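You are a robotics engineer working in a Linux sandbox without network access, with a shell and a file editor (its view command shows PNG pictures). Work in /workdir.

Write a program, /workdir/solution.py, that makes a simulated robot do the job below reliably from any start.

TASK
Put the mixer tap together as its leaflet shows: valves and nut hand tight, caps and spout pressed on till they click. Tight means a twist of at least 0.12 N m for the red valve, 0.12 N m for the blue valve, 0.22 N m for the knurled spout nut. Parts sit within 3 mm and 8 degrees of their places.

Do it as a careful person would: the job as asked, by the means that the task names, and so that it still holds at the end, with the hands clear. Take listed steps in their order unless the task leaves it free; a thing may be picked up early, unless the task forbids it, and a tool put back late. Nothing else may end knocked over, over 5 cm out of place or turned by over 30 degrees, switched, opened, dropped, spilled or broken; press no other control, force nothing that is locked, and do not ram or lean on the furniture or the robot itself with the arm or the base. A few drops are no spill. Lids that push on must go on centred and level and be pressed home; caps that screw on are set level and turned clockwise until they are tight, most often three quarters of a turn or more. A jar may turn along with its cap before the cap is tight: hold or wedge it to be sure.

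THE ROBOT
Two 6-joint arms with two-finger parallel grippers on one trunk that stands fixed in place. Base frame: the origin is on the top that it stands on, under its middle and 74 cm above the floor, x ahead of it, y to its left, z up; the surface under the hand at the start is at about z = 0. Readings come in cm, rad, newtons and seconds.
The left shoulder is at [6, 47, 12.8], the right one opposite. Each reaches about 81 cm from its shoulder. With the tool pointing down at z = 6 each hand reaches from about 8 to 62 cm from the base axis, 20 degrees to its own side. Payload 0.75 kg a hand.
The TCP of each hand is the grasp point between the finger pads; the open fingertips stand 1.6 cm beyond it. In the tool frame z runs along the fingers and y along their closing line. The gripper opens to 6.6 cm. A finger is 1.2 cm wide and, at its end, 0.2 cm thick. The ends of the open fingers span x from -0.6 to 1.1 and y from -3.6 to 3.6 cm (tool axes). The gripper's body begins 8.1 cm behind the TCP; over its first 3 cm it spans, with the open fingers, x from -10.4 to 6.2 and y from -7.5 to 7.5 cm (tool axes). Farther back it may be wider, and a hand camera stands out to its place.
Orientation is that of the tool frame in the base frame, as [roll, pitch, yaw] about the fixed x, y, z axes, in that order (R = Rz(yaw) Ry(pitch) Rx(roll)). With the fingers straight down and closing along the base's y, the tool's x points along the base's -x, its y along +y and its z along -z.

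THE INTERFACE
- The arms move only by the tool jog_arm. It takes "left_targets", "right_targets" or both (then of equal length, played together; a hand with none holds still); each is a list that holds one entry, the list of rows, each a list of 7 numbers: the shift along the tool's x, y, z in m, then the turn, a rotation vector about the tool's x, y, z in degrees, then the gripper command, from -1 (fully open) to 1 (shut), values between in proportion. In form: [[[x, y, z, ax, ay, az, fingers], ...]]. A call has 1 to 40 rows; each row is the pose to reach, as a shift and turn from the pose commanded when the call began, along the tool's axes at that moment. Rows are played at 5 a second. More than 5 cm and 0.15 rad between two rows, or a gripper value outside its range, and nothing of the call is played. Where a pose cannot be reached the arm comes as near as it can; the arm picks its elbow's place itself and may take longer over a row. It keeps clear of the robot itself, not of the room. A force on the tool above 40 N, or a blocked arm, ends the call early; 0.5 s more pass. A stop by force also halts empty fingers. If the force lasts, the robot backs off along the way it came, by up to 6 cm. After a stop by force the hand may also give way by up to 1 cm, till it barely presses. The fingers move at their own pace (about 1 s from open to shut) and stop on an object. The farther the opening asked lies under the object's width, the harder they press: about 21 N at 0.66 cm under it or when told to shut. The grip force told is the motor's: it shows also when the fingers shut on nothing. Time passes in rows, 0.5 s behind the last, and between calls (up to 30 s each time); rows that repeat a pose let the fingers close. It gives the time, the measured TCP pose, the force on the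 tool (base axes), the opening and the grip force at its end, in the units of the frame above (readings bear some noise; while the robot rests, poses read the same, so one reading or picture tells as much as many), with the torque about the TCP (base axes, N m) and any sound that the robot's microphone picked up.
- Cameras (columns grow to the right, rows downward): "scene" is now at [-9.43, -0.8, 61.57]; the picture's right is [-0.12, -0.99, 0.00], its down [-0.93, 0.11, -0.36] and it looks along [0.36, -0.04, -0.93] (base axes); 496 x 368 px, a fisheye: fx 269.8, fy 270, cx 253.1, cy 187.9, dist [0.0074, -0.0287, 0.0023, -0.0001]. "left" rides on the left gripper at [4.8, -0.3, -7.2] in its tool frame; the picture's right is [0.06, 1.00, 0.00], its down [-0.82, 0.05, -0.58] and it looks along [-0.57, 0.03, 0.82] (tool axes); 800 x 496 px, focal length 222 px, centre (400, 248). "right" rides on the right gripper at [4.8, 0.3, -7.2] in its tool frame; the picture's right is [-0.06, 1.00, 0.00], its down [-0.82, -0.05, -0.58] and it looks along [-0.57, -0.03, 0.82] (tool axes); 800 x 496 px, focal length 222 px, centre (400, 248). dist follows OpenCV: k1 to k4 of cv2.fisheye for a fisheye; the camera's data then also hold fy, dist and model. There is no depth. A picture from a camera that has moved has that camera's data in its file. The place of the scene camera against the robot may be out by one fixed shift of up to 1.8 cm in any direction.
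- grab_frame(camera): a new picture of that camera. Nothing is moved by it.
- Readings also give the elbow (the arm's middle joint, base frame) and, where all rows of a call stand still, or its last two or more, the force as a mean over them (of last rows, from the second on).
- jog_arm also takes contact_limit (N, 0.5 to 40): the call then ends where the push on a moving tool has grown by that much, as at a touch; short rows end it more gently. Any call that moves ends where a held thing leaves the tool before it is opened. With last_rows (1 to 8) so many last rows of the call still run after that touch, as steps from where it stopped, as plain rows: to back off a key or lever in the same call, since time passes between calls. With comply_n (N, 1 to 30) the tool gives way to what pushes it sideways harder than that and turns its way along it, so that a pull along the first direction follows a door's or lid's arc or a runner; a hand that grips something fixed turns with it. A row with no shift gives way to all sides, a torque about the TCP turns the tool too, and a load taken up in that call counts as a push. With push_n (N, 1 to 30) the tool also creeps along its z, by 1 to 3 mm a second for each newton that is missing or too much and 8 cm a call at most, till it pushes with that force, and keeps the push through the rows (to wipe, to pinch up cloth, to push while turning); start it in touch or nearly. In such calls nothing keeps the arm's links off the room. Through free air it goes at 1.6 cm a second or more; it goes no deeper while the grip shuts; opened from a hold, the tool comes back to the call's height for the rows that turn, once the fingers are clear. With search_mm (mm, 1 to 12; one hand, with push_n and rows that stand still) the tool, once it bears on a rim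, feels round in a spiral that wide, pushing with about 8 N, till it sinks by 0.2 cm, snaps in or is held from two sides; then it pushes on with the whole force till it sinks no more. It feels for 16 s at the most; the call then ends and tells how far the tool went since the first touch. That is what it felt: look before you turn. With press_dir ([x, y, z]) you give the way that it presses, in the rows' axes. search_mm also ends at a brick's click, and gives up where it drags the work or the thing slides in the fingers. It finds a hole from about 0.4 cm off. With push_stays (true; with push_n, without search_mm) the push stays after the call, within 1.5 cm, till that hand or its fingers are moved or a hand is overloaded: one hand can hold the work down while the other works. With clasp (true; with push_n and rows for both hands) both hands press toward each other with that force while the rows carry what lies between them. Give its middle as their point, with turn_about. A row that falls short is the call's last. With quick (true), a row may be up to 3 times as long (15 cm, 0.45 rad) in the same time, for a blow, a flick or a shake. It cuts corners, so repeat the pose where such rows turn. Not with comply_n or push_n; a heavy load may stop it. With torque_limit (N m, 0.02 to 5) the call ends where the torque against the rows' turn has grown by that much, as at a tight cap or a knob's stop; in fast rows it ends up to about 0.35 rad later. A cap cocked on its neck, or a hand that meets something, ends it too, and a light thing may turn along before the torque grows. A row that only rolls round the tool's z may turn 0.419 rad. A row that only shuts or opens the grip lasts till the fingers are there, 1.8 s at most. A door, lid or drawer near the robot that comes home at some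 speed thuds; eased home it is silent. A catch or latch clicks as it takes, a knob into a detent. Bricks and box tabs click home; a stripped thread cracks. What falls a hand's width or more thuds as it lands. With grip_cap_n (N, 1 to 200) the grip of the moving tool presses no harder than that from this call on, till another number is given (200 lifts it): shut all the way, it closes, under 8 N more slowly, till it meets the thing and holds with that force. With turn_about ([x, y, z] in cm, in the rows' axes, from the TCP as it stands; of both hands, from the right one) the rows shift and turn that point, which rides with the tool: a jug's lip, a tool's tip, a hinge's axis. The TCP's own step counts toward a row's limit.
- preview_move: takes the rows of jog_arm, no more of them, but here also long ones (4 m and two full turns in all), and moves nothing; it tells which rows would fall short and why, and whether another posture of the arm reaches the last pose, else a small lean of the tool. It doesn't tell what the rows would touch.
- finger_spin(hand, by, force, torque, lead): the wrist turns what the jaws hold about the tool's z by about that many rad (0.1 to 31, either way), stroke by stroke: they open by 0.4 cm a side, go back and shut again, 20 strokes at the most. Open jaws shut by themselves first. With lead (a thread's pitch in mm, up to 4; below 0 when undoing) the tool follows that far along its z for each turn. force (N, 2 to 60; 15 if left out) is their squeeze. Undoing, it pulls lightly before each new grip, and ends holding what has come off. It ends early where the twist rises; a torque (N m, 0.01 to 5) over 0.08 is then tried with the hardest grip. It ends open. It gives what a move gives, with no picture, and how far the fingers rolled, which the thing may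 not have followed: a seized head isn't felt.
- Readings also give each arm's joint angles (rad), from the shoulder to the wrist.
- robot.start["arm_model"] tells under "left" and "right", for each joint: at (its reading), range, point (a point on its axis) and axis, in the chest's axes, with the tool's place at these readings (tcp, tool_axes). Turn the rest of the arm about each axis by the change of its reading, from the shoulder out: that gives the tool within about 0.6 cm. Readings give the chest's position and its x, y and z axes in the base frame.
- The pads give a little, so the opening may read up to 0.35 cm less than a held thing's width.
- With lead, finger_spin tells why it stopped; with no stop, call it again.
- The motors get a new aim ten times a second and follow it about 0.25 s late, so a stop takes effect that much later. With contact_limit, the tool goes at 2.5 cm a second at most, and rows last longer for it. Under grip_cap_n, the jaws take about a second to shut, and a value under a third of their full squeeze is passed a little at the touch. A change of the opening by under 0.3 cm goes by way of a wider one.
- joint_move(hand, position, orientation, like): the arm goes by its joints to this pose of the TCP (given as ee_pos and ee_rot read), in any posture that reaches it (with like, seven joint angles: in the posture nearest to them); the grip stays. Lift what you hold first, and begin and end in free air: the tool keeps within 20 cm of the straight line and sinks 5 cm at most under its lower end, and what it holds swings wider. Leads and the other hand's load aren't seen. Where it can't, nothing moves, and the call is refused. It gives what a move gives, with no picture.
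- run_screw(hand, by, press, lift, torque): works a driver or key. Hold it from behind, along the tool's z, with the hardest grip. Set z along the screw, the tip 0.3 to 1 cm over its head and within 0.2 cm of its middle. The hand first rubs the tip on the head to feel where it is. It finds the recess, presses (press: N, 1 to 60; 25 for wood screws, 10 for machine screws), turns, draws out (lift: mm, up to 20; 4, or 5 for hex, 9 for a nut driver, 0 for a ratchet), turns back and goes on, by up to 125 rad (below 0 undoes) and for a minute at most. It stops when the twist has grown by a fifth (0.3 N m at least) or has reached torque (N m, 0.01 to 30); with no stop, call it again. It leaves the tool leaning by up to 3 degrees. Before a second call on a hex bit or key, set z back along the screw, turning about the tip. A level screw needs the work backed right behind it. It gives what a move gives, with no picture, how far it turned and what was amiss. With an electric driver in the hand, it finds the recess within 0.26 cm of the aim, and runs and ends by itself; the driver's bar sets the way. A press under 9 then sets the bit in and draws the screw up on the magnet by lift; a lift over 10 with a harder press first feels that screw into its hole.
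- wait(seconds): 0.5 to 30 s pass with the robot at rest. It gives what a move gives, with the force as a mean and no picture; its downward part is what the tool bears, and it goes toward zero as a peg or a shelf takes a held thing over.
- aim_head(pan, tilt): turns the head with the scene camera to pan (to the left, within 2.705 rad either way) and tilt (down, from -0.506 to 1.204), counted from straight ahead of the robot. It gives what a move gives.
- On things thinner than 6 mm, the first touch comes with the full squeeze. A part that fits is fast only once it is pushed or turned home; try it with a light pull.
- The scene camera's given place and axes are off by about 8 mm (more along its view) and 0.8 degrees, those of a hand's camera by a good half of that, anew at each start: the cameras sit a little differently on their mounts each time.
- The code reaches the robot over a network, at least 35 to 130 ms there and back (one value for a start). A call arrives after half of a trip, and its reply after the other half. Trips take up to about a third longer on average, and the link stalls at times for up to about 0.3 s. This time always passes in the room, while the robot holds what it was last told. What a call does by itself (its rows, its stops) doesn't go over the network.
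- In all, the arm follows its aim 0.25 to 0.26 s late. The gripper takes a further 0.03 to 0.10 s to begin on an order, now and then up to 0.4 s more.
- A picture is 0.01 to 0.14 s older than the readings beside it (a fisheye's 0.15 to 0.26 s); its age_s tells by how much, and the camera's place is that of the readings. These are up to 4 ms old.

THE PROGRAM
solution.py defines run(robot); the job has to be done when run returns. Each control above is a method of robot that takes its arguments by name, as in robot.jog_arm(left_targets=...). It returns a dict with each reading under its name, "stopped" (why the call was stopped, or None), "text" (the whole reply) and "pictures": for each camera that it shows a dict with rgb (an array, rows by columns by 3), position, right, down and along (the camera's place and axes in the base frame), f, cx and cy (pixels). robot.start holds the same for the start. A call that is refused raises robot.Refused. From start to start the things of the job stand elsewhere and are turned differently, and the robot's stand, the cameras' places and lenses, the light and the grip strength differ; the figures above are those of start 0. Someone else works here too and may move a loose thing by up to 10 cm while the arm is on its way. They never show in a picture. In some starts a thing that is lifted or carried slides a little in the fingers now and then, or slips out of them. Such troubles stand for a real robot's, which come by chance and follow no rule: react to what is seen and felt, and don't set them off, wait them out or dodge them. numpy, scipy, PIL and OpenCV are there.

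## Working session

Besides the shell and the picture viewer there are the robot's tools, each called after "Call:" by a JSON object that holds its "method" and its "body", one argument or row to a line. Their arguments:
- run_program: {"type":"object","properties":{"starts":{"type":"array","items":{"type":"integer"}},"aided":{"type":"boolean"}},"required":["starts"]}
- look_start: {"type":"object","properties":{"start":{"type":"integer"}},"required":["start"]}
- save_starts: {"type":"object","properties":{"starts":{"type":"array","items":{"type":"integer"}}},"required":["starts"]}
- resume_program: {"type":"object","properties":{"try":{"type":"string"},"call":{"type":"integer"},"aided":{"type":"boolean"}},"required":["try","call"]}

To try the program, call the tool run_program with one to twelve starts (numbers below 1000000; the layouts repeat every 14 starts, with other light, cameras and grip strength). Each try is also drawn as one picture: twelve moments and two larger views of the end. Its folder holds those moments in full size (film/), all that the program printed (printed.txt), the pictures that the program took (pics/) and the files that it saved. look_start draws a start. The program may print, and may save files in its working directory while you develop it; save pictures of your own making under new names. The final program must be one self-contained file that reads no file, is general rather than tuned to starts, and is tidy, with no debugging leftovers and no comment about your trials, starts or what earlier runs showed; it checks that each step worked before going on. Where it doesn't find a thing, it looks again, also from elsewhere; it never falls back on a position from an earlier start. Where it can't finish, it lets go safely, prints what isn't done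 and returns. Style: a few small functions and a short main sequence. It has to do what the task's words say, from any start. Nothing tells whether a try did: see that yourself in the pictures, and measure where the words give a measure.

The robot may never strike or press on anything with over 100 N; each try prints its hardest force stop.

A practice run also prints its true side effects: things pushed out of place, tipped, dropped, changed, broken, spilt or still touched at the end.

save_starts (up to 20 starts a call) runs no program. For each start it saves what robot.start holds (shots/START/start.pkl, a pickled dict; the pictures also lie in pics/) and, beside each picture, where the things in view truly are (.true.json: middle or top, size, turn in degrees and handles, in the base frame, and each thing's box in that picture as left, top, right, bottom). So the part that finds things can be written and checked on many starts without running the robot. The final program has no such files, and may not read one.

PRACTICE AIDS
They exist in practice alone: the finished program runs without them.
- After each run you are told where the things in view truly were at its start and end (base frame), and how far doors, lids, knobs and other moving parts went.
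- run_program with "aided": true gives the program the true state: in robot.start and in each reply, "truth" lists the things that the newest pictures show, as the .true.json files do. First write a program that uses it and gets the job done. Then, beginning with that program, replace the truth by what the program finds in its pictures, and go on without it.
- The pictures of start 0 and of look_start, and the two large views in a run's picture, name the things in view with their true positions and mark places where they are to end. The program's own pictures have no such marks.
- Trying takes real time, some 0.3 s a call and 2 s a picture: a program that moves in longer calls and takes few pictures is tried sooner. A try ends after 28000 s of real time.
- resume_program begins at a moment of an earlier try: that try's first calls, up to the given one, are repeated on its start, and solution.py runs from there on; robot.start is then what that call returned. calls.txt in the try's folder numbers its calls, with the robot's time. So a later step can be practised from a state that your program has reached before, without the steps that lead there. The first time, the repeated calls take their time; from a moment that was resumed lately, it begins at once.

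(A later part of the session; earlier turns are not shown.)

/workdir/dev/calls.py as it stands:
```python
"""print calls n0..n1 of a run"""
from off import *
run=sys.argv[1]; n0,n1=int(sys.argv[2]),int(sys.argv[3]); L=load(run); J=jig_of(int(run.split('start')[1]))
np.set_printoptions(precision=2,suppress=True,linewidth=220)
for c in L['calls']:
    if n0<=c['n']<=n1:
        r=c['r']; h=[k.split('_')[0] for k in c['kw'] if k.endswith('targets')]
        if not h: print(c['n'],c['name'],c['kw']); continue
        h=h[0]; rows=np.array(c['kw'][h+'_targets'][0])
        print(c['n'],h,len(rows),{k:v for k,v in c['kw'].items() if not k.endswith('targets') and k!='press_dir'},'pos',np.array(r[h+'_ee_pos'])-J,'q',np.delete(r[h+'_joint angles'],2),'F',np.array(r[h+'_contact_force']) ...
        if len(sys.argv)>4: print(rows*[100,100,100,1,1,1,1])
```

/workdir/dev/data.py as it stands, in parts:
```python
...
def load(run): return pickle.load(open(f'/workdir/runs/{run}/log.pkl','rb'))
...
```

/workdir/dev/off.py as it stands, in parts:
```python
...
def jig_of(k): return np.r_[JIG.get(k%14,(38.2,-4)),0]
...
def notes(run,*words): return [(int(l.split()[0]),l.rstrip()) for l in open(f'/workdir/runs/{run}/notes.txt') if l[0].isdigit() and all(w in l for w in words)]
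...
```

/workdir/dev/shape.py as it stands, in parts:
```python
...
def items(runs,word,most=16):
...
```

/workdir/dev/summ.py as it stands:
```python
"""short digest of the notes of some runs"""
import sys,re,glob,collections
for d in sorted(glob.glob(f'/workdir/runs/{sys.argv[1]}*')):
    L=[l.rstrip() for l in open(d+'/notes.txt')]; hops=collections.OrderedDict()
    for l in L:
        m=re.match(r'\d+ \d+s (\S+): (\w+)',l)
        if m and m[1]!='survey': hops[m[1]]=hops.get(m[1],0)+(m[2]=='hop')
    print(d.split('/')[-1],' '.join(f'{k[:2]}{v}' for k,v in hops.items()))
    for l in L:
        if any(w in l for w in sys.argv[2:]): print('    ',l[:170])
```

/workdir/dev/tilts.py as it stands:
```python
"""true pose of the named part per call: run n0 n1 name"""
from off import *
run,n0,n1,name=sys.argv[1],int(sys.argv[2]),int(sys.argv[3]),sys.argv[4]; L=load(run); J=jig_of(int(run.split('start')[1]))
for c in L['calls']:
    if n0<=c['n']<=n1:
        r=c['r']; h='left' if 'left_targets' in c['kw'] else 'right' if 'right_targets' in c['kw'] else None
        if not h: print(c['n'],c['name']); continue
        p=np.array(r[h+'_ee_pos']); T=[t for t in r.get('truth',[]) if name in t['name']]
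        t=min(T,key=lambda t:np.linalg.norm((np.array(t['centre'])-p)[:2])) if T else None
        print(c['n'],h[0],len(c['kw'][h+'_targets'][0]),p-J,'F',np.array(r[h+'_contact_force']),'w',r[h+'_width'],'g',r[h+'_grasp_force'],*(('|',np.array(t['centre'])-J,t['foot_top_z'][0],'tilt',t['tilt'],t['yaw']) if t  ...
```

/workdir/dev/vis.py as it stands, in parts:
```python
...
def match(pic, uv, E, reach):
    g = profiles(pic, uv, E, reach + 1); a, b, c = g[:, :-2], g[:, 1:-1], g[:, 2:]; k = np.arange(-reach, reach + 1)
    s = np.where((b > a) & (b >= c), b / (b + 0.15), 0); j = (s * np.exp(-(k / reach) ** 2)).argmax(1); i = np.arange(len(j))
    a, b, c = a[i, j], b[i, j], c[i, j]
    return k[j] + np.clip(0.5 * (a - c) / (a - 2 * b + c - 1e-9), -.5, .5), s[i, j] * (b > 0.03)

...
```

```bash
cd /workdir/dev; export OMP_NUM_THREADS=1 OPENBLAS_NUM_THREADS=1
cat > stops.py <<'E'
"""force stops and big forces of runs"""
from off import *
for d in sorted(glob.glob(f'/workdir/runs/{sys.argv[1]}*')):
    run=d.split('/')[-1]; L=load(run); N=notes(run); J=jig_of(int(run.split('start')[1]))
    for c in L['calls']:
        r=c['r']; h='left' if 'left_targets' in c['kw'] else 'right' if 'right_targets' in c['kw'] else None
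        if h and ((r['stopped'] and 'torque_limit' not in c['kw'] and 'search_mm' not in c['kw']) or np.linalg.norm(r[h+'_contact_force'])>float(sys.argv[2])):
            nx=[l for n,l in N if n>=c['n']][:1]
            print(run,c['n'],h[0],len(c['kw'][h+'_targets'][0]),(np.array(r[h+'_ee_pos'])-J).round(1),np.round(r[h+'_contact_force']),r[h+'_width'],str(r['stopped'])[:60],'|',nx[0][:50] if nx else '')
E
python stops.py 021 24; python stops.py 020 99 | grep -i 'left the'
```

```text
021_start43 720 r 4 [ 0.4 -9.7 14. ] [-14. -14.  28.] 2.4 None | 721 1161s handle-9: hop [0.26 -0.14 11.64] | true 
021_start43 721 r 4 [ 0.5 -9.7 14. ] [1. 1. 6.] 2.4 stopped in row 4 (right hand): the force on the tool passed  | 721 1161s handle-9: hop [0.26 -0.14 11.64] | true 
021_start43 736 r 3 [ 0.2 -9.4 13.3] [ 15.  16. -13.] 2.4 None | 741 1184s handle-9: hop [-0.18 -0.07 11.66] | true
021_start43 740 r 4 [-0.1 -9.7 14. ] [-11. -12.  32.] 2.4 None | 741 1184s handle-9: hop [-0.18 -0.07 11.66] | true
021_start43 741 r 4 [ 0.  -9.6 14. ] [2. 2. 4.] 2.4 stopped in row 3 (right hand): the force on the tool passed  | 741 1184s handle-9: hop [-0.18 -0.07 11.66] | true
021_start43 775 r 4 [ 0.5 -9.6 14. ] [-4. -7. 23.] 2.42 None | 777 1227s handle-9: hop [0.37 -0.01 11.64] | true 
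021_start43 776 r 4 [ 0.5 -9.6 14. ] [ -6. -11.  32.] 2.42 None | 777 1227s handle-9: hop [0.37 -0.01 11.64] | true 
021_start43 777 r 4 [ 0.5 -9.5 14. ] [1. 2. 7.] 2.42 stopped in row 3 (right hand): the force on the tool passed  | 777 1227s handle-9: hop [0.37 -0.01 11.64] | true 
021_start44 299 r 23 [-11.5 -34.9  16.1] [4. 0. 2.] 0.0 stopped in row 8 (right hand): the held thing left the tool; | 299 472s valve+9: TROUBLE the right hand lost what
021_start48 175 r 1 [  1.6 -10.8   8.4] [  7. -20.  15.] 6.26 None | 179 299s seat-9: tap 0.48 552 [-0.00 -0.08 0.09]
021_start49 406 r 4 [ 0.5 -9.5 11.2] [-9. -9. 33.] 0.68 None | 408 628s valve-9: hop [0.08 0.11 7.46] | true [-0.
021_start49 407 r 4 [ 0.5 -9.5 11.1] [2. 2. 5.] 0.67 stopped in row 3 (right hand): the force on the tool passed  | 408 628s valve-9: hop [0.08 0.11 7.46] | true [-0.
021_start49 411 r 4 [ 0.4 -9.6 10.3] [-7. -6. 25.] 0.7 None | 413 634s valve-9: hop [-0.07 -0.04 6.67] | true [0
021_start49 412 r 4 [ 0.4 -9.6 10.4] [-7. -8. 31.] 0.7 None | 413 634s valve-9: hop [-0.07 -0.04 6.67] | true [0
021_start49 413 r 4 [ 0.4 -9.6 10.4] [-10.  -9.  34.] 0.7 None | 413 634s valve-9: hop [-0.07 -0.04 6.67] | true [0
021_start49 420 r 4 [ 0.5 -9.5 10.4] [-19. -13.  18.] 0.65 None | 420 643s valve-9: hop [-0.01 0.02 6.69] | true [0.
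021_start49 427 r 4 [ 0.4 -9.6 10.4] [ -9. -10.  23.] 0.65 None | 427 651s valve-9: hop [-0.02 0.00 6.66] | true [0.
021_start49 433 r 4 [ 0.4 -9.6 10.4] [-12. -13.  21.] 0.66 None | 434 660s valve-9: hop [-0.05 -0.04 6.66] | true [0
021_start49 434 r 4 [ 0.4 -9.5 10.4] [-14. -14.  29.] 0.66 None | 434 660s valve-9: hop [-0.05 -0.04 6.66] | true [0
021_start49 441 r 4 [ 0.4 -9.5 10.4] [-11. -14.  20.] 0.65 None | 441 669s valve-9: hop [-0.04 -0.02 6.67] | true [0
021_start49 450 r 4 [ 0.6 -9.3 11.1] [-11. -10.  31.] 0.65 None | 451 680s valve-9: hop [0.15 0.17 7.46] | true [0.3
021_start49 451 r 4 [ 0.7 -9.3 11.1] [2. 2. 5.] 0.65 stopped in row 3 (right hand): the force on the tool passed  | 451 680s valve-9: hop [0.15 0.17 7.46] | true [0.3
021_start49 454 r 4 [ 0.6 -9.4 11.1] [-14. -12.  20.] 0.65 None | 456 686s valve-9: hop [-0.04 -0.04 7.31] | true [0
021_start49 455 r 4 [ 0.5 -9.4 11. ] [-18. -17.  31.] 0.65 None | 456 686s valve-9: hop [-0.04 -0.04 7.31] | true [0
021_start49 456 r 4 [ 0.5 -9.5 11. ] [2. 0. 4.] 0.65 stopped in row 2 (right hand): the force on the tool passed  | 456 686s valve-9: hop [-0.04 -0.04 7.31] | true [0
021_start49 459 r 4 [ 0.6 -9.5 11. ] [-11.  -8.  23.] 0.65 None | 461 692s valve-9: hop [-0.09 -0.05 7.28] | true [0
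021_start49 460 r 4 [ 0.5 -9.5 10.9] [0. 0. 4.] 0.65 stopped in row 4 (right hand): the force on the tool passed  | 461 692s valve-9: hop [-0.09 -0.05 7.28] | true [0
021_start49 465 r 4 [ 0.8 -9.2 11.1] [-15. -16.  23.] 0.66 None | 467 699s valve-9: hop [0.20 0.23 6.88] | true [0.3
021_start49 466 r 4 [ 0.8 -9.2 10.5] [-13. -14.  28.] 0.66 None | 467 699s valve-9: hop [0.20 0.23 6.88] | true [0.3
021_start49 467 r 4 [ 0.8 -9.2 10.5] [-14. -16.  34.] 0.65 None | 467 699s valve-9: hop [0.20 0.23 6.88] | true [0.3
021_start49 481 r 4 [ 0.5 -9.5 10.4] [-10. -13.  23.] 0.65 None | 481 716s valve-9: hop [-0.10 -0.11 6.73] | true [0
021_start49 490 r 4 [ 0.8 -9.2 11.2] [-6. -6. 29.] 0.65 None | 491 729s valve-9: hop [0.22 0.20 7.47] | true [0.3
021_start49 491 r 4 [ 0.8 -9.1 11.2] [-11. -10.  37.] 0.65 None | 491 729s valve-9: hop [0.22 0.20 7.47] | true [0.3
021_start49 492 r 2 [ 0.7 -9.2 11.2] [-4. -4. -3.] 0.65 stopped in row 2 (right hand): the force on the tool passed  | 496 734s valve-9: hop [0.08 0.09 7.38] | true [0.2
021_start49 494 r 4 [ 0.6 -9.3 11.1] [-3. -5. 24.] 0.65 None | 496 734s valve-9: hop [0.08 0.09 7.38] | true [0.2
021_start49 495 r 4 [ 0.6 -9.3 11.2] [-6. -8. 32.] 0.65 None | 496 734s valve-9: hop [0.08 0.09 7.38] | true [0.2
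021_start49 496 r 4 [ 0.6 -9.3 11.1] [2. 3. 6.] 0.65 stopped in row 3 (right hand): the force on the tool passed  | 496 734s valve-9: hop [0.08 0.09 7.38] | true [0.2
021_start49 500 r 4 [ 0.5 -9.5 10.4] [-7. -7. 23.] 0.66 None | 501 740s valve-9: hop [-0.11 -0.16 6.62] | true [0
021_start49 501 r 4 [ 0.5 -9.5 10.4] [-10. -10.  31.] 0.65 None | 501 740s valve-9: hop [-0.11 -0.16 6.62] | true [0
021_start49 507 r 4 [ 0.5 -9.2 11.2] [-8. -7. 35.] 0.66 None | 508 749s valve-9: hop [-0.05 0.18 7.41] | true [0.
021_start49 508 r 4 [ 0.5 -9.2 11.1] [3. 1. 6.] 0.66 stopped in row 4 (right hand): the force on the tool passed  | 508 749s valve-9: hop [-0.05 0.18 7.41] | true [0.
021_start49 512 r 4 [ 0.5 -9.5 10.4] [-10. -14.  22.] 0.7 None | 513 755s valve-9: hop [-0.11 -0.21 6.61] | true [0
021_start49 513 r 4 [ 0.5 -9.5 10.4] [-11. -15.  25.] 0.69 None | 513 755s valve-9: hop [-0.11 -0.21 6.61] | true [0
021_start49 584 r 23 [ 15.6 -32.6  21.1] [3. 0. 2.] 0.0 stopped in row 8 (right hand): the held thing left the tool; | 584 877s nut+0: TROUBLE the right hand lost what i
021_start49 1261 r 4 [ 0.3 -0.6  9. ] [-3. -8. 24.] 4.19 None | 1261 1960s nut+0: hop [0.04 -0.05 6.71] | true [0.
021_start49 1331 r 4 [ 0.8 -1.1  9.4] [-5. -7. 23.] 4.2 None | 1331 2051s nut+0: hop [-0.06 -0.13 6.71] | true [-
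021_start49 1359 r 4 [ 0.6 -1.1  9.3] [-4. -7. 24.] 4.2 None | 1359 2086s nut+0: hop [-0.27 -0.10 6.68] | true [-
020_start30 317 r 23 [-11.3 -34.6  16.2] [5. 0. 2.] 0.0 stopped in row 8 (right hand): the held thing left the tool; | 317 530s valve+9: TROUBLE the right hand lost what
020_start33 117 r 23 [-19.8   3.6  12.2] [2. 7. 1.] 0.0 stopped in row 8 (right hand): the held thing left the tool; | 117 216s plate+0: TROUBLE the right hand lost what
020_start33 144 l 18 [-17.2  -0.8   7.1] [ 0. -1.  2.] 0.01 stopped in row 3 (left hand): the held thing left the tool;  | 144 262s plate+0: TROUBLE the left hand lost what 
020_start38 590 r 19 [-3.8 16.5 20.7] [-6. -9. -4.] 0.02 stopped in row 9 (right hand): the held thing left the tool; | 590 986s shroud-9: TROUBLE the right hand lost wha
```

```bash
cd /workdir/dev; export OMP_NUM_THREADS=1 OPENBLAS_NUM_THREADS=1
python - <<'E'
import glob,re,collections,numpy as np
Q=collections.defaultdict(list)
for f in glob.glob('/workdir/runs/02[01]*/notes.txt'):
    for l in open(f):
        m=re.match(r'(\d+) \d+s ([a-z]+)\S+: hold (\S+) (\d+) \[(.*?)\]',l)
        if m: Q[m[2]].append((float(m[3]),f.split('/')[3][2:]+':'+m[1],np.array(m[5].split(),float)))
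for k,v in Q.items():
    v.sort(key=lambda e:e[0]); print(k,len(v),'median',v[len(v)//2][0],[(e[0],e[1]) for e in v[:5]])
    print('   big',[(e[1],e[0],e[2][[0,2,4]].tolist()) for e in v if abs(e[2][:3]).max()>.33 or abs(e[2][4])>5][:6])
E
python tilts.py 021_start49 400 408 'blue valve'; python tilts.py 021_start49 774 800 'nut' | cut -c1-150 | awk 'NR%3==0'
```

```text
plate 31 median 0.54 [(0.46, '0_start40:88'), (0.47, '1_start51:96'), (0.47, '1_start48:118'), (0.49, '1_start44:97'), (0.49, '0_start38:104')]
   big []
seat 50 median 0.65 [(0.43, '1_start43:166'), (0.48, '0_start29:172'), (0.52, '1_start47:140'), (0.52, '0_start36:143'), (0.53, '0_start40:147')]
   big []
limiter 28 median 0.62 [(0.35, '0_start36:169'), (0.36, '1_start46:172'), (0.49, '1_start47:192'), (0.5, '1_start50:183'), (0.51, '0_start32:189')]
   big []
ring 98 median 0.63 [(0.41, '1_start45:218'), (0.42, '1_start47:238'), (0.43, '1_start43:246'), (0.46, '0_start38:324'), (0.49, '1_start50:208')]
   big [('1_start52:281', 0.67, [0.15, -0.13, -5.53])]
valve 49 median 0.54 [(0.06, '1_start49:403'), (0.23, '1_start49:446'), (0.24, '1_start49:486'), (0.36, '0_start30:346'), (0.37, '1_start49:325')]
   big []
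nut 44 median 0.44 [(0.25, '1_start49:1113'), (0.29, '1_start49:938'), (0.29, '1_start49:1319'), (0.3, '1_start49:1076'), (0.3, '1_start49:1364')]
   big [('0_start38:498', 0.47, [-0.02, 0.4, 3.08])]
shroud 49 median 0.46 [(0.35, '0_start29:591'), (0.37, '1_start43:625'), (0.38, '1_start46:534'), (0.38, '0_start39:542'), (0.39, '0_start40:550')]
   big []
handle 96 median 0.36 [(0.15, '0_start40:1431'), (0.17, '0_start40:1368'), (0.18, '0_start40:1336'), (0.19, '0_start40:1399'), (0.23, '0_start30:1207')]
   big [('0_start30:1232', 0.27, [-0.06, 0.03, -6.19])]
cap 48 median 0.68 [(0.47, '1_start53:683'), (0.51, '1_start48:673'), (0.53, '1_start42:609'), (0.57, '1_start45:610'), (0.58, '1_start43:816')]
   big []
spout 31 median 0.5 [(0.19, '0_start38:1152'), (0.24, '0_start30:1455'), (0.25, '0_start30:1512'), (0.34, '0_start38:1191'), (0.39, '0_start30:1562')]
   big []
400 r 1 [-11.14   1.2    3.7 ] F [0.  2.2 9.7] w 2.3 g 31.6 | [-11.9   1.9   3.3] 0.0 tilt 1 -31.0
401 r 4 [-11.08   1.34   5.49] F [-0.4 -1.6 -0.1] w 0.67 g 31.5 | [-12.    1.7   3.3] 0.0 tilt 1 -34.0
402 r 13 [ 2.44 -7.86 11.96] F [1.6 0.4 6.2] w 0.67 g 32.1 | [ 1.7 -7.6  9.8] 6.4 tilt 1 -48.0
403 grab_frame
404 r 5 [ 0.39 -9.41 11.75] F [5.2 4.4 3.5] w 0.67 g 31.8 | [-0.1 -8.9  9.6] 6.1 tilt 9 -58.0
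405 r 3 [ 0.44 -9.51 11.67] F [-2.7 -3.4 19.3] w 0.67 g 32.0 | [-0.1 -9.   9.6] 6.0 tilt 10 -58.0
406 r 4 [ 0.48 -9.54 11.15] F [-9.4 -8.8 32.6] w 0.68 g 32.1 | [-0.2 -9.1  9.5] 5.9 tilt 12 -59.0
407 r 4 [ 0.5  -9.51 11.12] F [2.2 2.3 5.3] w 0.67 g 31.5 | [-0.2 -9.1  9.6] 6.0 tilt 11 -59.0
408 r 4 [ 0.5  -9.51 11.13] F [-7.1 -6.9 18. ] w 0.67 g 31.9 | [-0.2 -9.1  9.6] 6.0 tilt 11 -59.0
776 l 3 [-18.27  -1.09   4.47] F [-1.5  1.9  1.7] w 4.24 g 31.7 | [-16.9  -1.9   5.8] 2.6 tilt 60 156.0
779 l 1 [-18.23  -1.01   6.64] F [ 2.2 -5.7 -3.4] w 6.62 g 0.0 | [-17.5  -2.5   2.2] -0.6 tilt 90 150.0
782 l 11 [-7.07 47.73 27.85] F [ 4.1 -1.8  2.4] w 6.62 g 0.1 | [-17.5  -2.5   2.2] -0.6 tilt 90 150.0
785 r 10 [-9.41 -3.61 16.77] F [3.7 6.3 0.2] w 6.62 g 0.0 | [-17.5  -2.5   2.2] -0.6 tilt 90 150.0
788 grab_frame
791 r 6 [-23.93   1.09  17.04] F [-0.1 -5.9 -1.9] w 6.62 g 0.0 | [-17.5  -2.5   2.2] -0.6 tilt 90 150.0
794 grab_frame
797 l 1 [ 1.15 31.74  7.13] F [ 0.8 -1.4  2.1] w 6.62 g 0.1 | [-17.5  -2.5   2.2] -0.6 tilt 90 150.0
800 l 8 [ 1.   31.71 11.91] F [-1.   0.  -3.4] w 6.62 g 0.1 | [-17.5  -2.5   2.2] -0.6 tilt 90 150.0
```

```bash
cd /workdir/dev; export OMP_NUM_THREADS=1 OPENBLAS_NUM_THREADS=1
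awk '/STEP valve seat -9/,/STEP flow/' ../runs/021_start48/notes.txt | cut -c1-170; python calls.py 021_start48 170 177; python tilts.py 021_start48 173 177 seat; awk '/STEP cross handle -9/,/STEP red index/' ../runs/021_start43/notes.txt | cut -c1-170; python summ.py 021
```

```text
156 266s seat-9: STEP valve seat -9.00
156 266s seat-9: LEG 4.16 right [16.41 5.48 0.04] 26.00
159 274s seat-9: located 0.62 [0.02 0.02 0.02]
162 277s seat-9: located 0.54 [0.04 0.02 -0.12]
166 281s seat-9: down [0.14 -0.05 0.04] [1.50 2.00 2.00]
167 283s seat-9: width 1.59
167 283s seat-9: grip 1.59 [-0.06 0.00 -0.13]
170 287s seat-9: hold 0.55 50 [0.03 0.01 -0.01 -0.04 0.53 0.02] | true [1.70 1.80 8.40] tilt 0 yaw 168.00
170 287s seat-9: tap 0.45 709 [0.05 0.04 0.01]
173 291s seat-9: hop [0.00 -0.10 6.07] | true [0.00 -0.10 6.00] tilt 1 yaw 168.00
174 292s seat-9: deep [0.03 0.01 5.91] | true [0.00 0.00 5.90] tilt 1 yaw 169.00
179 299s seat-9: tap 0.48 552 [-0.00 -0.08 0.09]
181 300s seat-9: tap 0.51 463 [-0.01 -0.03 0.04]
181 300s seat-9: seen 0.22 [-0.06 -0.03 2.20 0.12 -0.87 -0.00] | true [0.00 0.00 3.60] tilt 0 yaw 175.00
181 300s seat-9: bore 0.63 0.17
181 300s limiter+0: STEP flow limiter 0.00
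170 grab_frame {'camera': 'right'}
171 right 5 {} pos [ 0.15 -9.16  9.77] q [ 0.93  0.08  2.   -0.15  0.61  0.19] F [ 4.1  5.2 -0.8] w 1.59 
172 right 2 {} pos [-0.05 -9.13  9.54] q [ 0.93  0.08  2.   -0.14  0.6   0.18] F [0.8 1.9 2.3] w 1.59 
173 right 4 {} pos [ 0.03 -9.25  8.45] q [ 0.93  0.11  2.   -0.16  0.59  0.19] F [-0.8 -1.4  0.1] w 1.59 
174 right 2 {} pos [ 0.06 -9.16  8.27] q [ 0.93  0.11  2.01 -0.13  0.58  0.16] F [-0.9  0.1  7.7] w 1.59 
175 right 1 {} pos [  1.65 -10.79   8.36] q [ 0.88  0.11  2.01 -0.16  0.59  0.14] F [  7.3 -20.2  14.8] w 6.26 
176 right 5 {} pos [ 0.16 -9.56 10.16] q [ 0.92  0.08  1.97 -0.12  0.67  0.14] F [ 0.4 -0.8 -4.8] w 6.57 
177 right 4 {} pos [  1.48 -10.78  10.76] q [ 0.89  0.07  1.97 -0.15  0.67  0.12] F [ 3.7  4.8 -2.4] w 6.57 
173 r 4 [ 0.03 -9.25  8.45] F [-0.8 -1.4  0.1] w 1.59 g 31.0 | [ 0.  -9.1  6.8] 6.0 tilt 1 168.0
174 r 2 [ 0.06 -9.16  8.27] F [-0.9  0.1  7.7] w 1.59 g 30.9 | [ 0.  -9.   6.6] 5.9 tilt 1 169.0
175 r 1 [  1.65 -10.79   8.36] F [  7.3 -20.2  14.8] w 6.26 g 0.2 | [ 0.  -9.   4.3] 3.6 tilt 0 175.0
176 r 5 [ 0.16 -9.56 10.16] F [ 0.4 -0.8 -4.8] w 6.57 g 0.1 | [ 0.  -9.   4.3] 3.6 tilt 0 175.0
177 r 4 [  1.48 -10.78  10.76] F [ 3.7  4.8 -2.4] w 6.57 g 0.0 | [ 0.  -9.   4.3] 3.6 tilt 0 175.0
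689 1110s handle-9: STEP cross handle -9.00
689 1110s handle-9: LEG 1.97 right [-12.02 13.35 0.04] 10.00
694 1126s handle-9: located 0.38 [-0.04 0.11 -0.02]
696 1127s handle-9: located 0.39 [-0.00 -0.02 0.01]
700 1132s handle-9: down [-0.02 -0.10 -0.33] [4.60 14.20 0.40]
702 1134s handle-9: down [-0.18 -0.12 -0.30] [-0.10 -3.40 0.80]
704 1136s handle-9: down [-0.13 -0.05 0.04] [-1.40 -4.80 0.00]
705 1137s handle-9: width 2.62
705 1137s handle-9: grip 2.62 [0.00 0.00 -0.06]
709 1147s handle-9: hold 0.34 149 [0.01 0.01 -0.01 -0.06 1.75 0.05] | true [1.60 1.70 13.00] tilt 8 yaw -90.00
709 1147s handle-9: tap 0.59 317 [0.09 -0.07 -0.01]
712 1151s handle-9: hop [0.02 0.07 11.48] | true [0.00 0.00 11.10] tilt 6 yaw -89.00
713 1152s handle-9: step [0.03 0.14 10.40] | true [0.00 0.00 9.90] tilt 7 yaw -89.00
714 1153s handle-9: step [0.02 0.13 10.17] | true [0.00 0.00 9.70] tilt 6 yaw -89.00
715 1154s handle-9: step [0.00 0.14 9.98] | true [0.00 0.00 9.60] tilt 6 yaw -89.00
721 1161s handle-9: hop [0.26 -0.14 11.64] | true [0.20 -0.20 11.30] tilt 5 yaw -89.00
725 1166s handle-9: hop [0.14 0.10 11.46] | true [0.10 0.00 11.00] tilt 7 yaw -89.00
726 1167s handle-9: step [0.06 0.15 11.11] | true [0.10 0.10 10.70] tilt 7 yaw -90.00
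727 1168s handle-9: step [0.02 0.13 10.18] | true [0.00 0.00 9.80] tilt 7 yaw -89.00
728 1169s handle-9: step [-0.01 0.17 10.00] | true [0.00 0.00 9.60] tilt 6 yaw -89.00
734 1176s handle-9: hop [0.01 0.14 10.18] | true [0.00 0.00 9.80] tilt 7 yaw -89.00
741 1184s handle-9: hop [-0.18 -0.07 11.66] | true [-0.20 -0.20 11.40] tilt 5 yaw -90.00
746 1190s handle-9: hop [-0.21 -0.06 11.69] | true [-0.20 -0.20 11.30] tilt 6 yaw -89.00
749 1194s handle-9: hold 0.37 148 [0.03 -0.00 0.01 -0.03 2.28 0.01] | true [1.60 1.60 12.40] tilt 7 yaw -90.00
749 1194s handle-9: tap 0.59 337 [0.07 -0.07 -0.00]
754 1200s handle-9: hop [-0.13 -0.18 11.67] | true [-0.10 -0.30 11.30] tilt 5 yaw -89.00
758 1205s handle-9: hop [0.01 0.07 11.44] | true [0.00 0.00 11.10] tilt 5 yaw -90.00
759 1206s handle-9: step [0.02 0.11 10.67] | true [0.00 0.00 10.30] tilt 5 yaw -89.00
760 1207s handle-9: step [-0.01 0.10 9.80] | true [0.00 0.00 9.50] tilt 5 yaw -89.00
761 1208s handle-9: step [-0.01 0.09 9.66] | true [0.00 0.00 9.40] tilt 5 yaw -89.00
766 1214s handle-9: hop [0.03 0.09 9.82] | true [0.00 0.00 9.50] tilt 5 yaw -89.00
771 1220s handle-9: hop [0.04 0.10 9.94] | true [0.00 0.00 9.60] tilt 5 yaw -90.00
777 1227s handle-9: hop [0.37 -0.01 11.64] | true [0.30 -0.10 11.30] tilt 4 yaw -89.00
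782 1233s handle-9: hop [-0.24 0.00 11.69] | true [-0.20 -0.10 11.30] tilt 6 yaw -89.00
785 1236s handle-9: hold 0.36 147 [-0.01 0.00 0.02 -0.06 2.92 0.04] | true [1.60 1.70 12.40] tilt 7 yaw -90.00
785 1236s handle-9: tap 0.59 359 [0.10 -0.05 0.01]
789 1241s handle-9: hop [-0.05 0.07 11.61] | true [0.00 0.00 11.40] tilt 3 yaw -89.00
793 1246s handle-9: hop [-0.06 0.03 11.46] | true [0.00 0.00 11.30] tilt 3 yaw -90.00
794 1247s handle-9: step [-0.07 0.09 10.56] | true [0.00 0.00 10.40] tilt 3 yaw -89.00
795 1248s handle-9: step [-0.02 0.08 9.97] | true [0.00 0.00 9.80] tilt 3 yaw -90.00
796 1249s handle-9: step [-0.02 0.08 9.33] | true [0.00 0.00 9.10] tilt 3 yaw -89.00
797 1250s handle-9: step [-0.02 0.08 8.84] | true [0.00 0.00 8.60] tilt 3 yaw -90.00
801 1255s handle-9: tap 0.48 424 [0.02 -0.12 0.05]
803 1256s handle-9: tap 0.54 483 [0.07 -0.03 0.07]
803 1256s handle-9: seen 0.35 [-0.04 -0.01 0.04 0.78 -0.12 -0.67] | true [0.00 0.00 8.80] tilt 0 yaw -90.00
803 1256s cap+9: STEP red index cap 9.00
021_start42 pl1 se1 se1 li1 ri1 ri1 ri3 va1 va1 nu1 sh1 sh1 ha1 ha1 ca1 ca1 sp1
021_start43 pl1 se1 se1 li1 ri3 ri1 ri1 va1 va1 nu1 sh1 sh1 ha2 ha14 ca1 ca1 sp13
021_start44 pl1 se1 se1 li2 ri1 ri1 ri1 va2 va1 nu1 sh1 sh1 ha1 ha1 ca2 ca1 sp1
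021_start45 pl1 se1 se1 li1 ri1 ri2 ri1 va1 va1 nu1 sh1 sh1 ha1 ha1 ca1 ca1 sp1
021_start46 pl1 se1 se1 li1 ri4 ri2 ri1 va1 va1 nu1 sh1 sh1 ha1 ha1 ca4 ca1 sp1
021_start47 pl1 se1 se1 li1 ri1 ri1 ri1 va1 va1 nu1 sh2 sh1 ha1 ha1 ca1 ca2 sp1
021_start48 pl1 se1 se1 li1 ri1 ri1 ri1 va2 va1 nu1 sh3 sh1 ha1 ha1 ca1 ca1 sp1
021_start49 pl1 se2 se1 li1 ri1 ri1 ri1 va2 va18 nu72
021_start50 pl1 se1 se2 li1 ri1 ri3 ri1 va2 va1 nu1 sh2 sh1 ha2 ha1 ca2 ca1 sp1
021_start51 pl1 se1 se2 li1 ri1 ri1 ri2 va1 va2 nu1 sh1 sh1 ha1 ha1 ca1 ca1 sp1
021_start52 pl1 se1 se2 li1 ri2 ri2 ri1 va1 va1 nu1 sh1 sh1 ha1 ha1 ca2 ca1 sp1
021_start53 pl1 se1 se2 li2 ri1 ri3 ri1 va1 va1 nu1 sh1 sh1 ha1 ha1 ca1 ca1 sp1
```

```bash
cd /workdir/dev; export OMP_NUM_THREADS=1 OPENBLAS_NUM_THREADS=1
python - <<'E'
import glob,re,collections,numpy as np
Q=collections.defaultdict(list)
for f in sorted(glob.glob('/workdir/runs/02[01]*/notes.txt')):
    lean=None; cur=None
    for l in open(f):
        m=re.match(r'(\d+) \d+s ([a-z]+)\S+: LEG (\S+) (\w+) \[.*\] (\S+)',l)
        if m: lean=m[5]; cur=None
        if 'to table' in l: lean='relay'
        m=re.match(r'(\d+) \d+s ([a-z]+)\S+: hop .*tilt (\d+)',l)
        if m:
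            if cur is None: cur=[0]; Q[m[2],lean if lean=='relay' else round(float(lean))].append(cur)
            cur[0]+=1
        m=re.match(r'(\d+) \d+s ([a-z]+)\S+: hold .*\[(.*)\] \| .*tilt (\d+)',l)
        if m and cur is None: Q[m[2],lean if lean=='relay' else round(float(lean)),'t'].append(int(m[4]))
for k in sorted((k for k in Q if len(k)==2),key=str): print(k,'hops',''.join(str(c[0]) if c[0]<10 else '(%d)'%c[0] for c in Q[k]),'tilts',' '.join(map(str,Q[(*k,'t')])))
E
awk '/STEP spout 0/,0' ../runs/021_start43/notes.txt | cut -c1-150
```

```text
('cap', 0) hops 111131111121111111 tilts 0 0 0 0 0 0 0 0 0 0 0 0 1 0 0 0 0 0
('cap', 10) hops 111111211 tilts 1 0 0 0 0 1 0 1 1
('cap', 18) hops 2 tilts 0
('cap', 20) hops 111111113121 tilts 0 1 0 2 1 1 0 1 1 0 0 1
('cap', 30) hops 1111 tilts 0 1 1 0
('handle', 'relay') hops 111111111 tilts 0 0 2 1 0 1 0 2 1 0 2 1 2 0 4 1 1 1
('handle', 0) hops 1181211(18)(12)1121111211 tilts 1 2 2 2 1 1 2 2 1 3 1 3 1 2 1 1 2 5 1
('handle', 10) hops 14121(18)(18)(18)(18)1(14)1111 tilts 2 10 1 1 3 0 1 6 1 1 8 0 2 1 1
('handle', 18) hops 1 tilts 4
('handle', 20) hops (18)(18)(18) tilts 11 11 19
('handle', 26) hops (18)1(18) tilts 13 11 5
('handle', 30) hops 1 tilts 1
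('handle', 36) hops 1 tilts 1
('limiter', 'relay') hops 111 tilts 6 1 2 0 2 1
('limiter', 0) hops 1111121 tilts 0 1 0 0 0 0 0
('limiter', 10) hops 1111 tilts 1 0 1 1
('limiter', 18) hops 11111112 tilts 0 1 0 0 0 1 1 0
('limiter', 20) hops 111 tilts 0 1 0
('nut', 'relay') hops (18) tilts 51 69 71 66 64 60 170 180
('nut', 0) hops 21111211131111111(18)(18)(18)1111 tilts 1 1 0 1 0 0 3 0 0 0 0 1 1 1 0 1 0 180 180 179 0 0 1 1
('plate', 0) hops 1111111111111111111111 tilts 0 1 0 0 0 0 0 1 0 0 0 1 0 0 0 0 1 0 0 0 0 0
('plate', 18) hops 1 tilts 0
('plate', 30) hops 1 tilts 1
('ring', 'relay') hops 1422111111121131111211111112211 tilts 2 1 1 1 0 1 1 1 0 0 1 1 2 1 1 1 1 1 7 1 12 1 0 1 0 1 0 4 3 2 0 1 1 1 0 2 1 2 1 1 0 0 1 3 1 2 0 0 0 0 1 1 1 0 1 3 11 7 1 1 0 5
('ring', 0) hops 31111113114111111 tilts 3 1 1 2 0 0 6 0 0 1 1 0 5 1 1 0 0
('ring', 10) hops 512713425111211323 tilts 4 1 1 9 1 2 0 1 9 0 0 0 1 0 1 1 1 0
('seat', 'relay') hops 2 tilts 0 1 1
('seat', 0) hops 1111121111111111111 tilts 0 0 1 1 1 0 0 0 0 1 0 0 0 1 0 1 0 1 0
('seat', 10) hops 41111111112212 tilts 0 0 1 0 0 0 1 0 0 1 0 0 0 0
('seat', 18) hops 31211 tilts 0 0 0 0 1
('seat', 26) hops 111 tilts 1 0 0
('seat', 30) hops 11 tilts 0 0
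('seat', 36) hops 1112 tilts 0 0 0 1
('shroud', 'relay') hops 1111111 tilts 0 0 1 0 0 0 0 0 0 0 1 1 0 0
('shroud', 0) hops 1111111212111111111231111 tilts 0 1 0 1 0 1 1 1 1 1 0 0 0 1 0 0 0 0 0 0 0 1 0 1 1
('shroud', 10) hops 31111 tilts 0 1 1 1 1
('shroud', 18) hops 12 tilts 0 0
('shroud', 20) hops 1 tilts 1
('shroud', 30) hops 11 tilts 1 1
('spout', 0) hops 1(24)1(24)11111 tilts 1 4 0 5 1 1 2 1 1
('spout', 10) hops 11111(13)11111 tilts 2 0 2 1 1 2 2 1 0 2 1
('spout', 18) hops 2 tilts 33
('spout', 20) hops 23 tilts 13 14
('spout', 26) hops 2 tilts 30
('spout', 68) hops 6 tilts 1
('valve', 'relay') hops 11 tilts 5 1 46 4 0
('valve', 0) hops 112121121111211121111(18)112111 tilts 1 1 1 1 1 0 0 0 3 0 0 1 0 1 0 2 0 1 0 0 1 1 0 0 0 1 0 1
('valve', 10) hops 12 tilts 0 1
('valve', 18) hops 121121 tilts 1 1 2 1 1 0
('valve', 20) hops 1212 tilts 1 0 1 1
('valve', 26) hops 11 tilts 1 1
855 1331s spout+0: STEP spout 0.00
855 1331s spout+0: LEG 1.50 right [5.02 -22.50 0.54] 9.93
857 1334s spout+0: located 0.44 [0.04 0.03 -0.07]
859 1336s spout+0: located 0.42 [-0.00 -0.01 -0.08]
863 1342s spout+0: down [0.04 -0.06 0.14] [1.40 0.80 2.00]
864 1343s spout+0: width 1.82
864 1343s spout+0: grip 1.82 [-0.00 0.00 0.05]
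869 1355s spout+0: hold 0.50 142 [0.01 0.00 0.13 -0.13 -2.42 0.01] | true [-7.30 0.10 9.00] tilt 2 yaw -90.00
869 1355s spout+0: tap 0.50 613 [0.11 0.33 0.16]
872 1360s spout+0: hop [-0.04 0.09 7.03] | true [-4.60 0.30 6.80] tilt 3 yaw -90.00
873 1362s spout+0: step [0.08 0.09 6.88] | true [-4.60 0.30 6.50] tilt 4 yaw -90.00
878 1368s spout+0: hop [0.01 -0.20 6.85] | true [-4.60 0.00 6.60] tilt 4 yaw -90.00
882 1373s spout+0: hop [0.16 -0.18 6.85] | true [-4.40 0.00 6.70] tilt 3 yaw -90.00
887 1379s spout+0: hop [0.05 0.27 6.88] | true [-4.50 0.50 6.50] tilt 4 yaw -91.00
891 1384s spout+0: hop [-0.14 -0.08 6.84] | true [-4.80 0.20 6.50] tilt 4 yaw -90.00
895 1388s spout+0: hop [-0.22 0.12 6.96] | true [-4.90 0.30 6.60] tilt 4 yaw -90.00
898 1392s spout+0: hold 0.52 140 [0.05 -0.01 0.04 0.00 -0.08 0.18] | true [-7.20 -0.10 8.20] tilt 4 yaw -90.00
898 1392s spout+0: tap 0.51 616 [0.11 0.25 0.14]
902 1398s spout+0: hop [-0.01 0.01 7.02] | true [-4.70 0.20 6.70] tilt 4 yaw -90.00
903 1399s spout+0: step [-0.07 -0.03 6.82] | true [-4.80 0.10 6.40] tilt 5 yaw -90.00
904 1400s spout+0: step [0.10 0.13 6.84] | true [-4.70 0.20 6.60] tilt 4 yaw -90.00
909 1406s spout+0: hop [-0.18 -0.03 6.80] | true [-4.80 0.10 6.30] tilt 5 yaw -90.00
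914 1412s spout+0: hop [0.20 0.09 6.84] | true [-4.50 0.20 6.40] tilt 5 yaw -90.00
919 1418s spout+0: hop [0.09 0.10 6.85] | true [-4.50 0.30 6.40] tilt 5 yaw -90.00
924 1424s spout+0: hop [-0.09 0.07 6.83] | true [-4.70 0.20 6.30] tilt 5 yaw -90.00
929 1430s spout+0: hop [0.08 0.06 6.83] | true [-4.60 0.20 6.40] tilt 5 yaw -89.00
932 1434s spout+0: hold 0.54 144 [0.07 0.02 -0.15 0.24 3.06 -0.10] | true [-7.30 0.10 8.20] tilt 5 yaw -90.00
932 1434s spout+0: tap 0.51 611 [0.11 0.28 0.13]
936 1440s spout+0: hop [-0.08 -0.04 6.80] | true [-4.80 0.30 6.80] tilt 2 yaw -90.00
938 1442s spout+0: step [-0.04 -0.07 6.12] | true [-4.90 0.10 6.10] tilt 2 yaw -90.00
939 1443s spout+0: step [-0.01 -0.03 5.41] | true [-4.90 0.10 5.40] tilt 2 yaw -90.00
940 1445s spout+0: press snap | true [-4.70 0.00 5.10] tilt 0 yaw -90.00
944 1451s spout+0: tap 0.47 581 [0.18 0.30 0.07]
946 1452s spout+0: tap 0.51 561 [0.20 0.39 0.18]
946 1452s spout+0: seen 0.37 [-0.44 0.18 0.18 0.03 1.07 0.16] | true [-4.70 0.00 5.10] tilt 0 yaw -90.00
```

```bash
cd /workdir/dev; export OMP_NUM_THREADS=1 OPENBLAS_NUM_THREADS=1; cat offh.py; python tilts.py 021_start43 862 900 spout | cut -c1-140; python - <<'E'
from off import *
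L=load('021_start43'); d=L['pics'][-3]; print(d.keys()); print([t for t in d['data']['truth'] if 'spout' in t['name']])
E
```

```text
"""offline: single and multi-start fits of the held part at the first look over the tap"""
from offs import *
import re
TAG={'seat':SEAT,'limiter':LIMITER,'ring':RING,'nut':NUT,'shroud':SHROUD,'handle':HANDLE,'spout':SPOUT,'plate':PLATE}
out=[]
for run in sys.argv[2:]:
    L=load(run); J=jig_of(int(run.split('start')[1])); fresh=False
    for n,l in notes(run):
        if ': LEG' in l: fresh=True
        if 'to table' in l or 'TROUBLE' in l: fresh=False
        m=re.search(r' (\w+)([+-]\d): hold',l)
        if not m or not fresh: continue
        fresh=False; kind=TAG.get(m[1]) or {('valve','+9'):RED_VALVE,('valve','-9'):BLUE_VALVE,('cap','+9'):RED_CAP,('cap','-9'):BLUE_CAP}[m[1],m[2]]
        p=runpic(run,n,L); pivot=p.tool@frame(PAD); yaw=np.arctan2(-p.tool[1,0],-p.tool[0,0]); lean=tilt_of(about('x',np.pi)@p.tool)
        prior=frame(pivot[:3,3]-(0,0,kind.grip+.35*lean*(kind.height>1)-.1))@about('z',yaw-kind.headings[0])
        tr=[t for c in L['calls'] if c['n']==n for t in c['r'].get('truth',[]) if KINDS.get(t['name']) is kind]
        if not tr: continue
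        t=min(tr,key=lambda t:norm(np.array(t['centre'])-J-pivot[:3,3])); mid=(kind.points.min(0)+kind.points.max(0))/2
        if norm(np.array(t['centre'])-J-apply(prior,[mid])[0])>3: continue
        sw=np.linspace(-.24,.24,17 if kind is SPOUT else 5)
        F=[Fit([p],kind.solids,pivot@about('y',a)@inv(pivot)@prior,(.2,.06,.15,.01,.04,.01),(8,6,4,3,2,2),pivot=pivot) for a in sw]
        G=[Fit([p],kind.solids,pivot@about('y',a)@inv(pivot)@prior,(.2,.06,.15,.01,.03,.01),(4,3,2,2),pivot=pivot) for a in sw] if kind in (SPOUT,HANDLE) else F
        row=lambda F:[(f.quality,np.degrees(tilt_of(f.pose)),*(apply(f.pose,[mid])[0]-np.array(t['centre'])+J)) for f in F]
        out.append(dict(run=run,n=n,kind=kind.name,tilt=t['tilt'],sw=sw,F=np.array(row(F)),G=np.array(row(G))))
pickle.dump(out,open(f'/workdir/tmp/holds{sys.argv[1]}.pkl','wb'))
862 r 11 [  5.3  -22.66  13.65] F [1.6 0.2 1.9] w 3.69 g 0.1 | [  9.7 -22.5   9.1] 0.6 tilt 0 90.0
863 r 2 [  5.44 -22.78  13.06] F [1.4 0.8 2. ] w 3.69 g 0.0 | [  9.7 -22.5   9.1] 0.6 tilt 0 90.0
864 r 1 [  5.42 -22.79  12.97] F [2.3 2.1 8.1] w 1.82 g 29.0 | [  9.7 -22.5   9.1] 0.6 tilt 0 90.0
865 r 6 [  5.57 -22.83  15.57] F [-0.2  0.5 -4.8] w 1.82 g 28.8 | [  9.8 -22.6  11.7] 3.1 tilt 1 90.0
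866 r 2 [  5.34 -22.95  16.15] F [ 8.5  3.1 -1.4] w 1.82 g 29.5 | [  9.6 -22.6  12.3] 3.7 tilt 0 91.0
867 r 23 [  1.69 -10.28  27.89] F [-7.3 -7.3 -6.9] w 1.82 g 29.0 | [ 0.5 -5.  24.8] 15.6 tilt 6 -165.0
868 r 17 [-3.07 -0.9  21.23] F [ 7.4 11.5  4.5] w 1.82 g 29.1 | [0.  0.  5.7] 4.1 tilt 0 33.0
869 grab_frame
870 r 5 [-0.7  -1.09 21.08] F [5.9 9.4 2.9] w 1.82 g 28.8 | [0.  0.  5.7] 4.1 tilt 0 33.0
871 r 3 [-0.57 -0.9  20.82] F [-6.4 -8.5 -5.8] w 1.82 g 29.2 | [0.  0.  5.7] 4.1 tilt 0 33.0
872 r 4 [-0.47 -0.68 19.33] F [-5.3 -6.8 -4.2] w 1.82 g 28.7 | [0.  0.  5.7] 4.1 tilt 0 33.0
873 r 2 [-0.54 -0.78 19.14] F [6.4 7.2 6.8] w 1.82 g 28.4 | [0.  0.  5.7] 4.1 tilt 0 33.0
874 r 3 [-0.63 -0.83 19.68] F [ 0.4  0.6 -4.7] w 1.82 g 29.0 | [0.  0.  5.7] 4.1 tilt 0 33.0
875 r 3 [-0.62 -1.03 20.78] F [ 2.6  6.2 -0.4] w 1.82 g 29.1 | [0.  0.  5.7] 4.1 tilt 0 33.0
876 r 3 [-0.71 -1.31 19.82] F [-2.3 -2.7 -2. ] w 1.82 g 29.2 | [0.  0.  5.7] 4.1 tilt 0 33.0
877 r 4 [-0.58 -1.13 19.13] F [-5.3 -7.3 -0.1] w 1.82 g 28.9 | [0.  0.  5.7] 4.1 tilt 0 33.0
878 r 4 [-0.53 -1.03 19.12] F [-6.2 -8.9  0.5] w 1.82 g 28.6 | [0.  0.  5.7] 4.1 tilt 0 33.0
879 r 3 [-0.61 -0.45 20.55] F [-2.2 -1.9 -5.7] w 1.82 g 28.8 | [0.  0.  5.7] 4.1 tilt 0 33.0
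880 r 3 [-0.39 -1.04 19.79] F [ 0.5  0.8 -1. ] w 1.82 g 28.6 | [0.  0.  5.7] 4.1 tilt 0 33.0
881 r 4 [-0.33 -1.   19.14] F [-2.9 -3.8  5.7] w 1.82 g 28.7 | [0.  0.  5.7] 4.1 tilt 0 33.0
882 r 4 [-0.32 -0.98 19.14] F [-3.5 -4.2  7. ] w 1.82 g 29.3 | [0.  0.  5.7] 4.1 tilt 0 33.0
883 r 3 [-0.57 -0.56 19.66] F [-0.5 -1.9 -4.8] w 1.82 g 28.6 | [0.  0.  5.7] 4.1 tilt 0 33.0
884 r 3 [-0.8  -0.83 20.3 ] F [ 7.  10.   1.3] w 1.82 g 28.7 | [0.  0.  5.7] 4.1 tilt 0 33.0
885 r 2 [-0.67 -0.88 20.39] F [-5.4 -9.1 -5. ] w 1.82 g 29.0 | [0.  0.  5.7] 4.1 tilt 0 33.0
886 r 4 [-0.43 -0.52 19.17] F [-4.9 -6.5 -3.4] w 1.82 g 28.8 | [0.  0.  5.7] 4.1 tilt 0 33.0
887 r 4 [-0.48 -0.54 19.16] F [-1.7 -0.8  3.4] w 1.82 g 28.8 | [0.  0.  5.7] 4.1 tilt 0 33.0
888 r 3 [-0.55 -0.91 20.21] F [ 6.9 11.2  3. ] w 1.82 g 29.2 | [0.  0.  5.7] 4.1 tilt 0 33.0
889 r 2 [-0.8  -1.02 19.76] F [1.8 2.2 0.4] w 1.82 g 29.1 | [0.  0.  5.7] 4.1 tilt 0 33.0
890 r 4 [-0.78 -0.91 19.11] F [ -7.1 -10.7  -4.6] w 1.82 g 29.4 | [0.  0.  5.7] 4.1 tilt 0 33.0
891 r 4 [-0.7  -0.85 19.11] F [ -7.  -12.   -2.6] w 1.82 g 29.0 | [0.  0.  5.7] 4.1 tilt 0 33.0
892 r 3 [-0.66 -0.64 20.32] F [-0.5  0.  -4.8] w 1.82 g 28.7 | [0.  0.  5.7] 4.1 tilt 0 33.0
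893 r 2 [-0.69 -0.89 19.77] F [ 3.8  4.7 -0.9] w 1.82 g 29.0 | [0.  0.  5.7] 4.1 tilt 0 33.0
894 r 4 [-0.82 -0.78 19.35] F [-3.9 -6.5 -3.7] w 1.82 g 28.7 | [0.  0.  5.7] 4.1 tilt 0 33.0
895 r 4 [-0.79 -0.75 19.23] F [1.3 1.4 2. ] w 1.82 g 29.0 | [0.  0.  5.7] 4.1 tilt 0 33.0
896 r 4 [-0.78 -0.77 21.12] F [-6.4 -9.8 -5.1] w 1.82 g 29.3 | [0.  0.  5.7] 4.1 tilt 0 33.0
897 r 7 [-3.12 -1.15 20.84] F [ 7.3 10.   0.9] w 1.82 g 29.0 | [0.  0.  5.7] 4.1 tilt 0 33.0
898 grab_frame
899 r 5 [-0.67 -1.09 21.54] F [-7.4 -8.5 -5.1] w 1.82 g 28.9 | [0.  0.  5.7] 4.1 tilt 0 33.0
900 r 3 [-0.57 -0.87 20.36] F [-5.7 -8.8 -5.7] w 1.82 g 29.7 | [0.  0.  5.7] 4.1 tilt 0 33.0
dict_keys(['data', 'tag', 'hand', 'joints', 'width', 'pose', 'tool', 'n'])
[{'name': 'knurled spout nut', 'centre': [38.2, -4.0, 5.7], 'size': [4.4, 4.4, 3.2], 'yaw': 33.0, 'tilt': 0, 'foot_top_z': [4.1, 7.3]}, {'name': 'swan neck spout', 'centre': [30.9, -3.9, 17.3], 'size': [2.7, 12.1, 17.1], 'yaw': -90.0, 'tilt': 5, 'foot_top_z': [8.2, 26.3]}]
```

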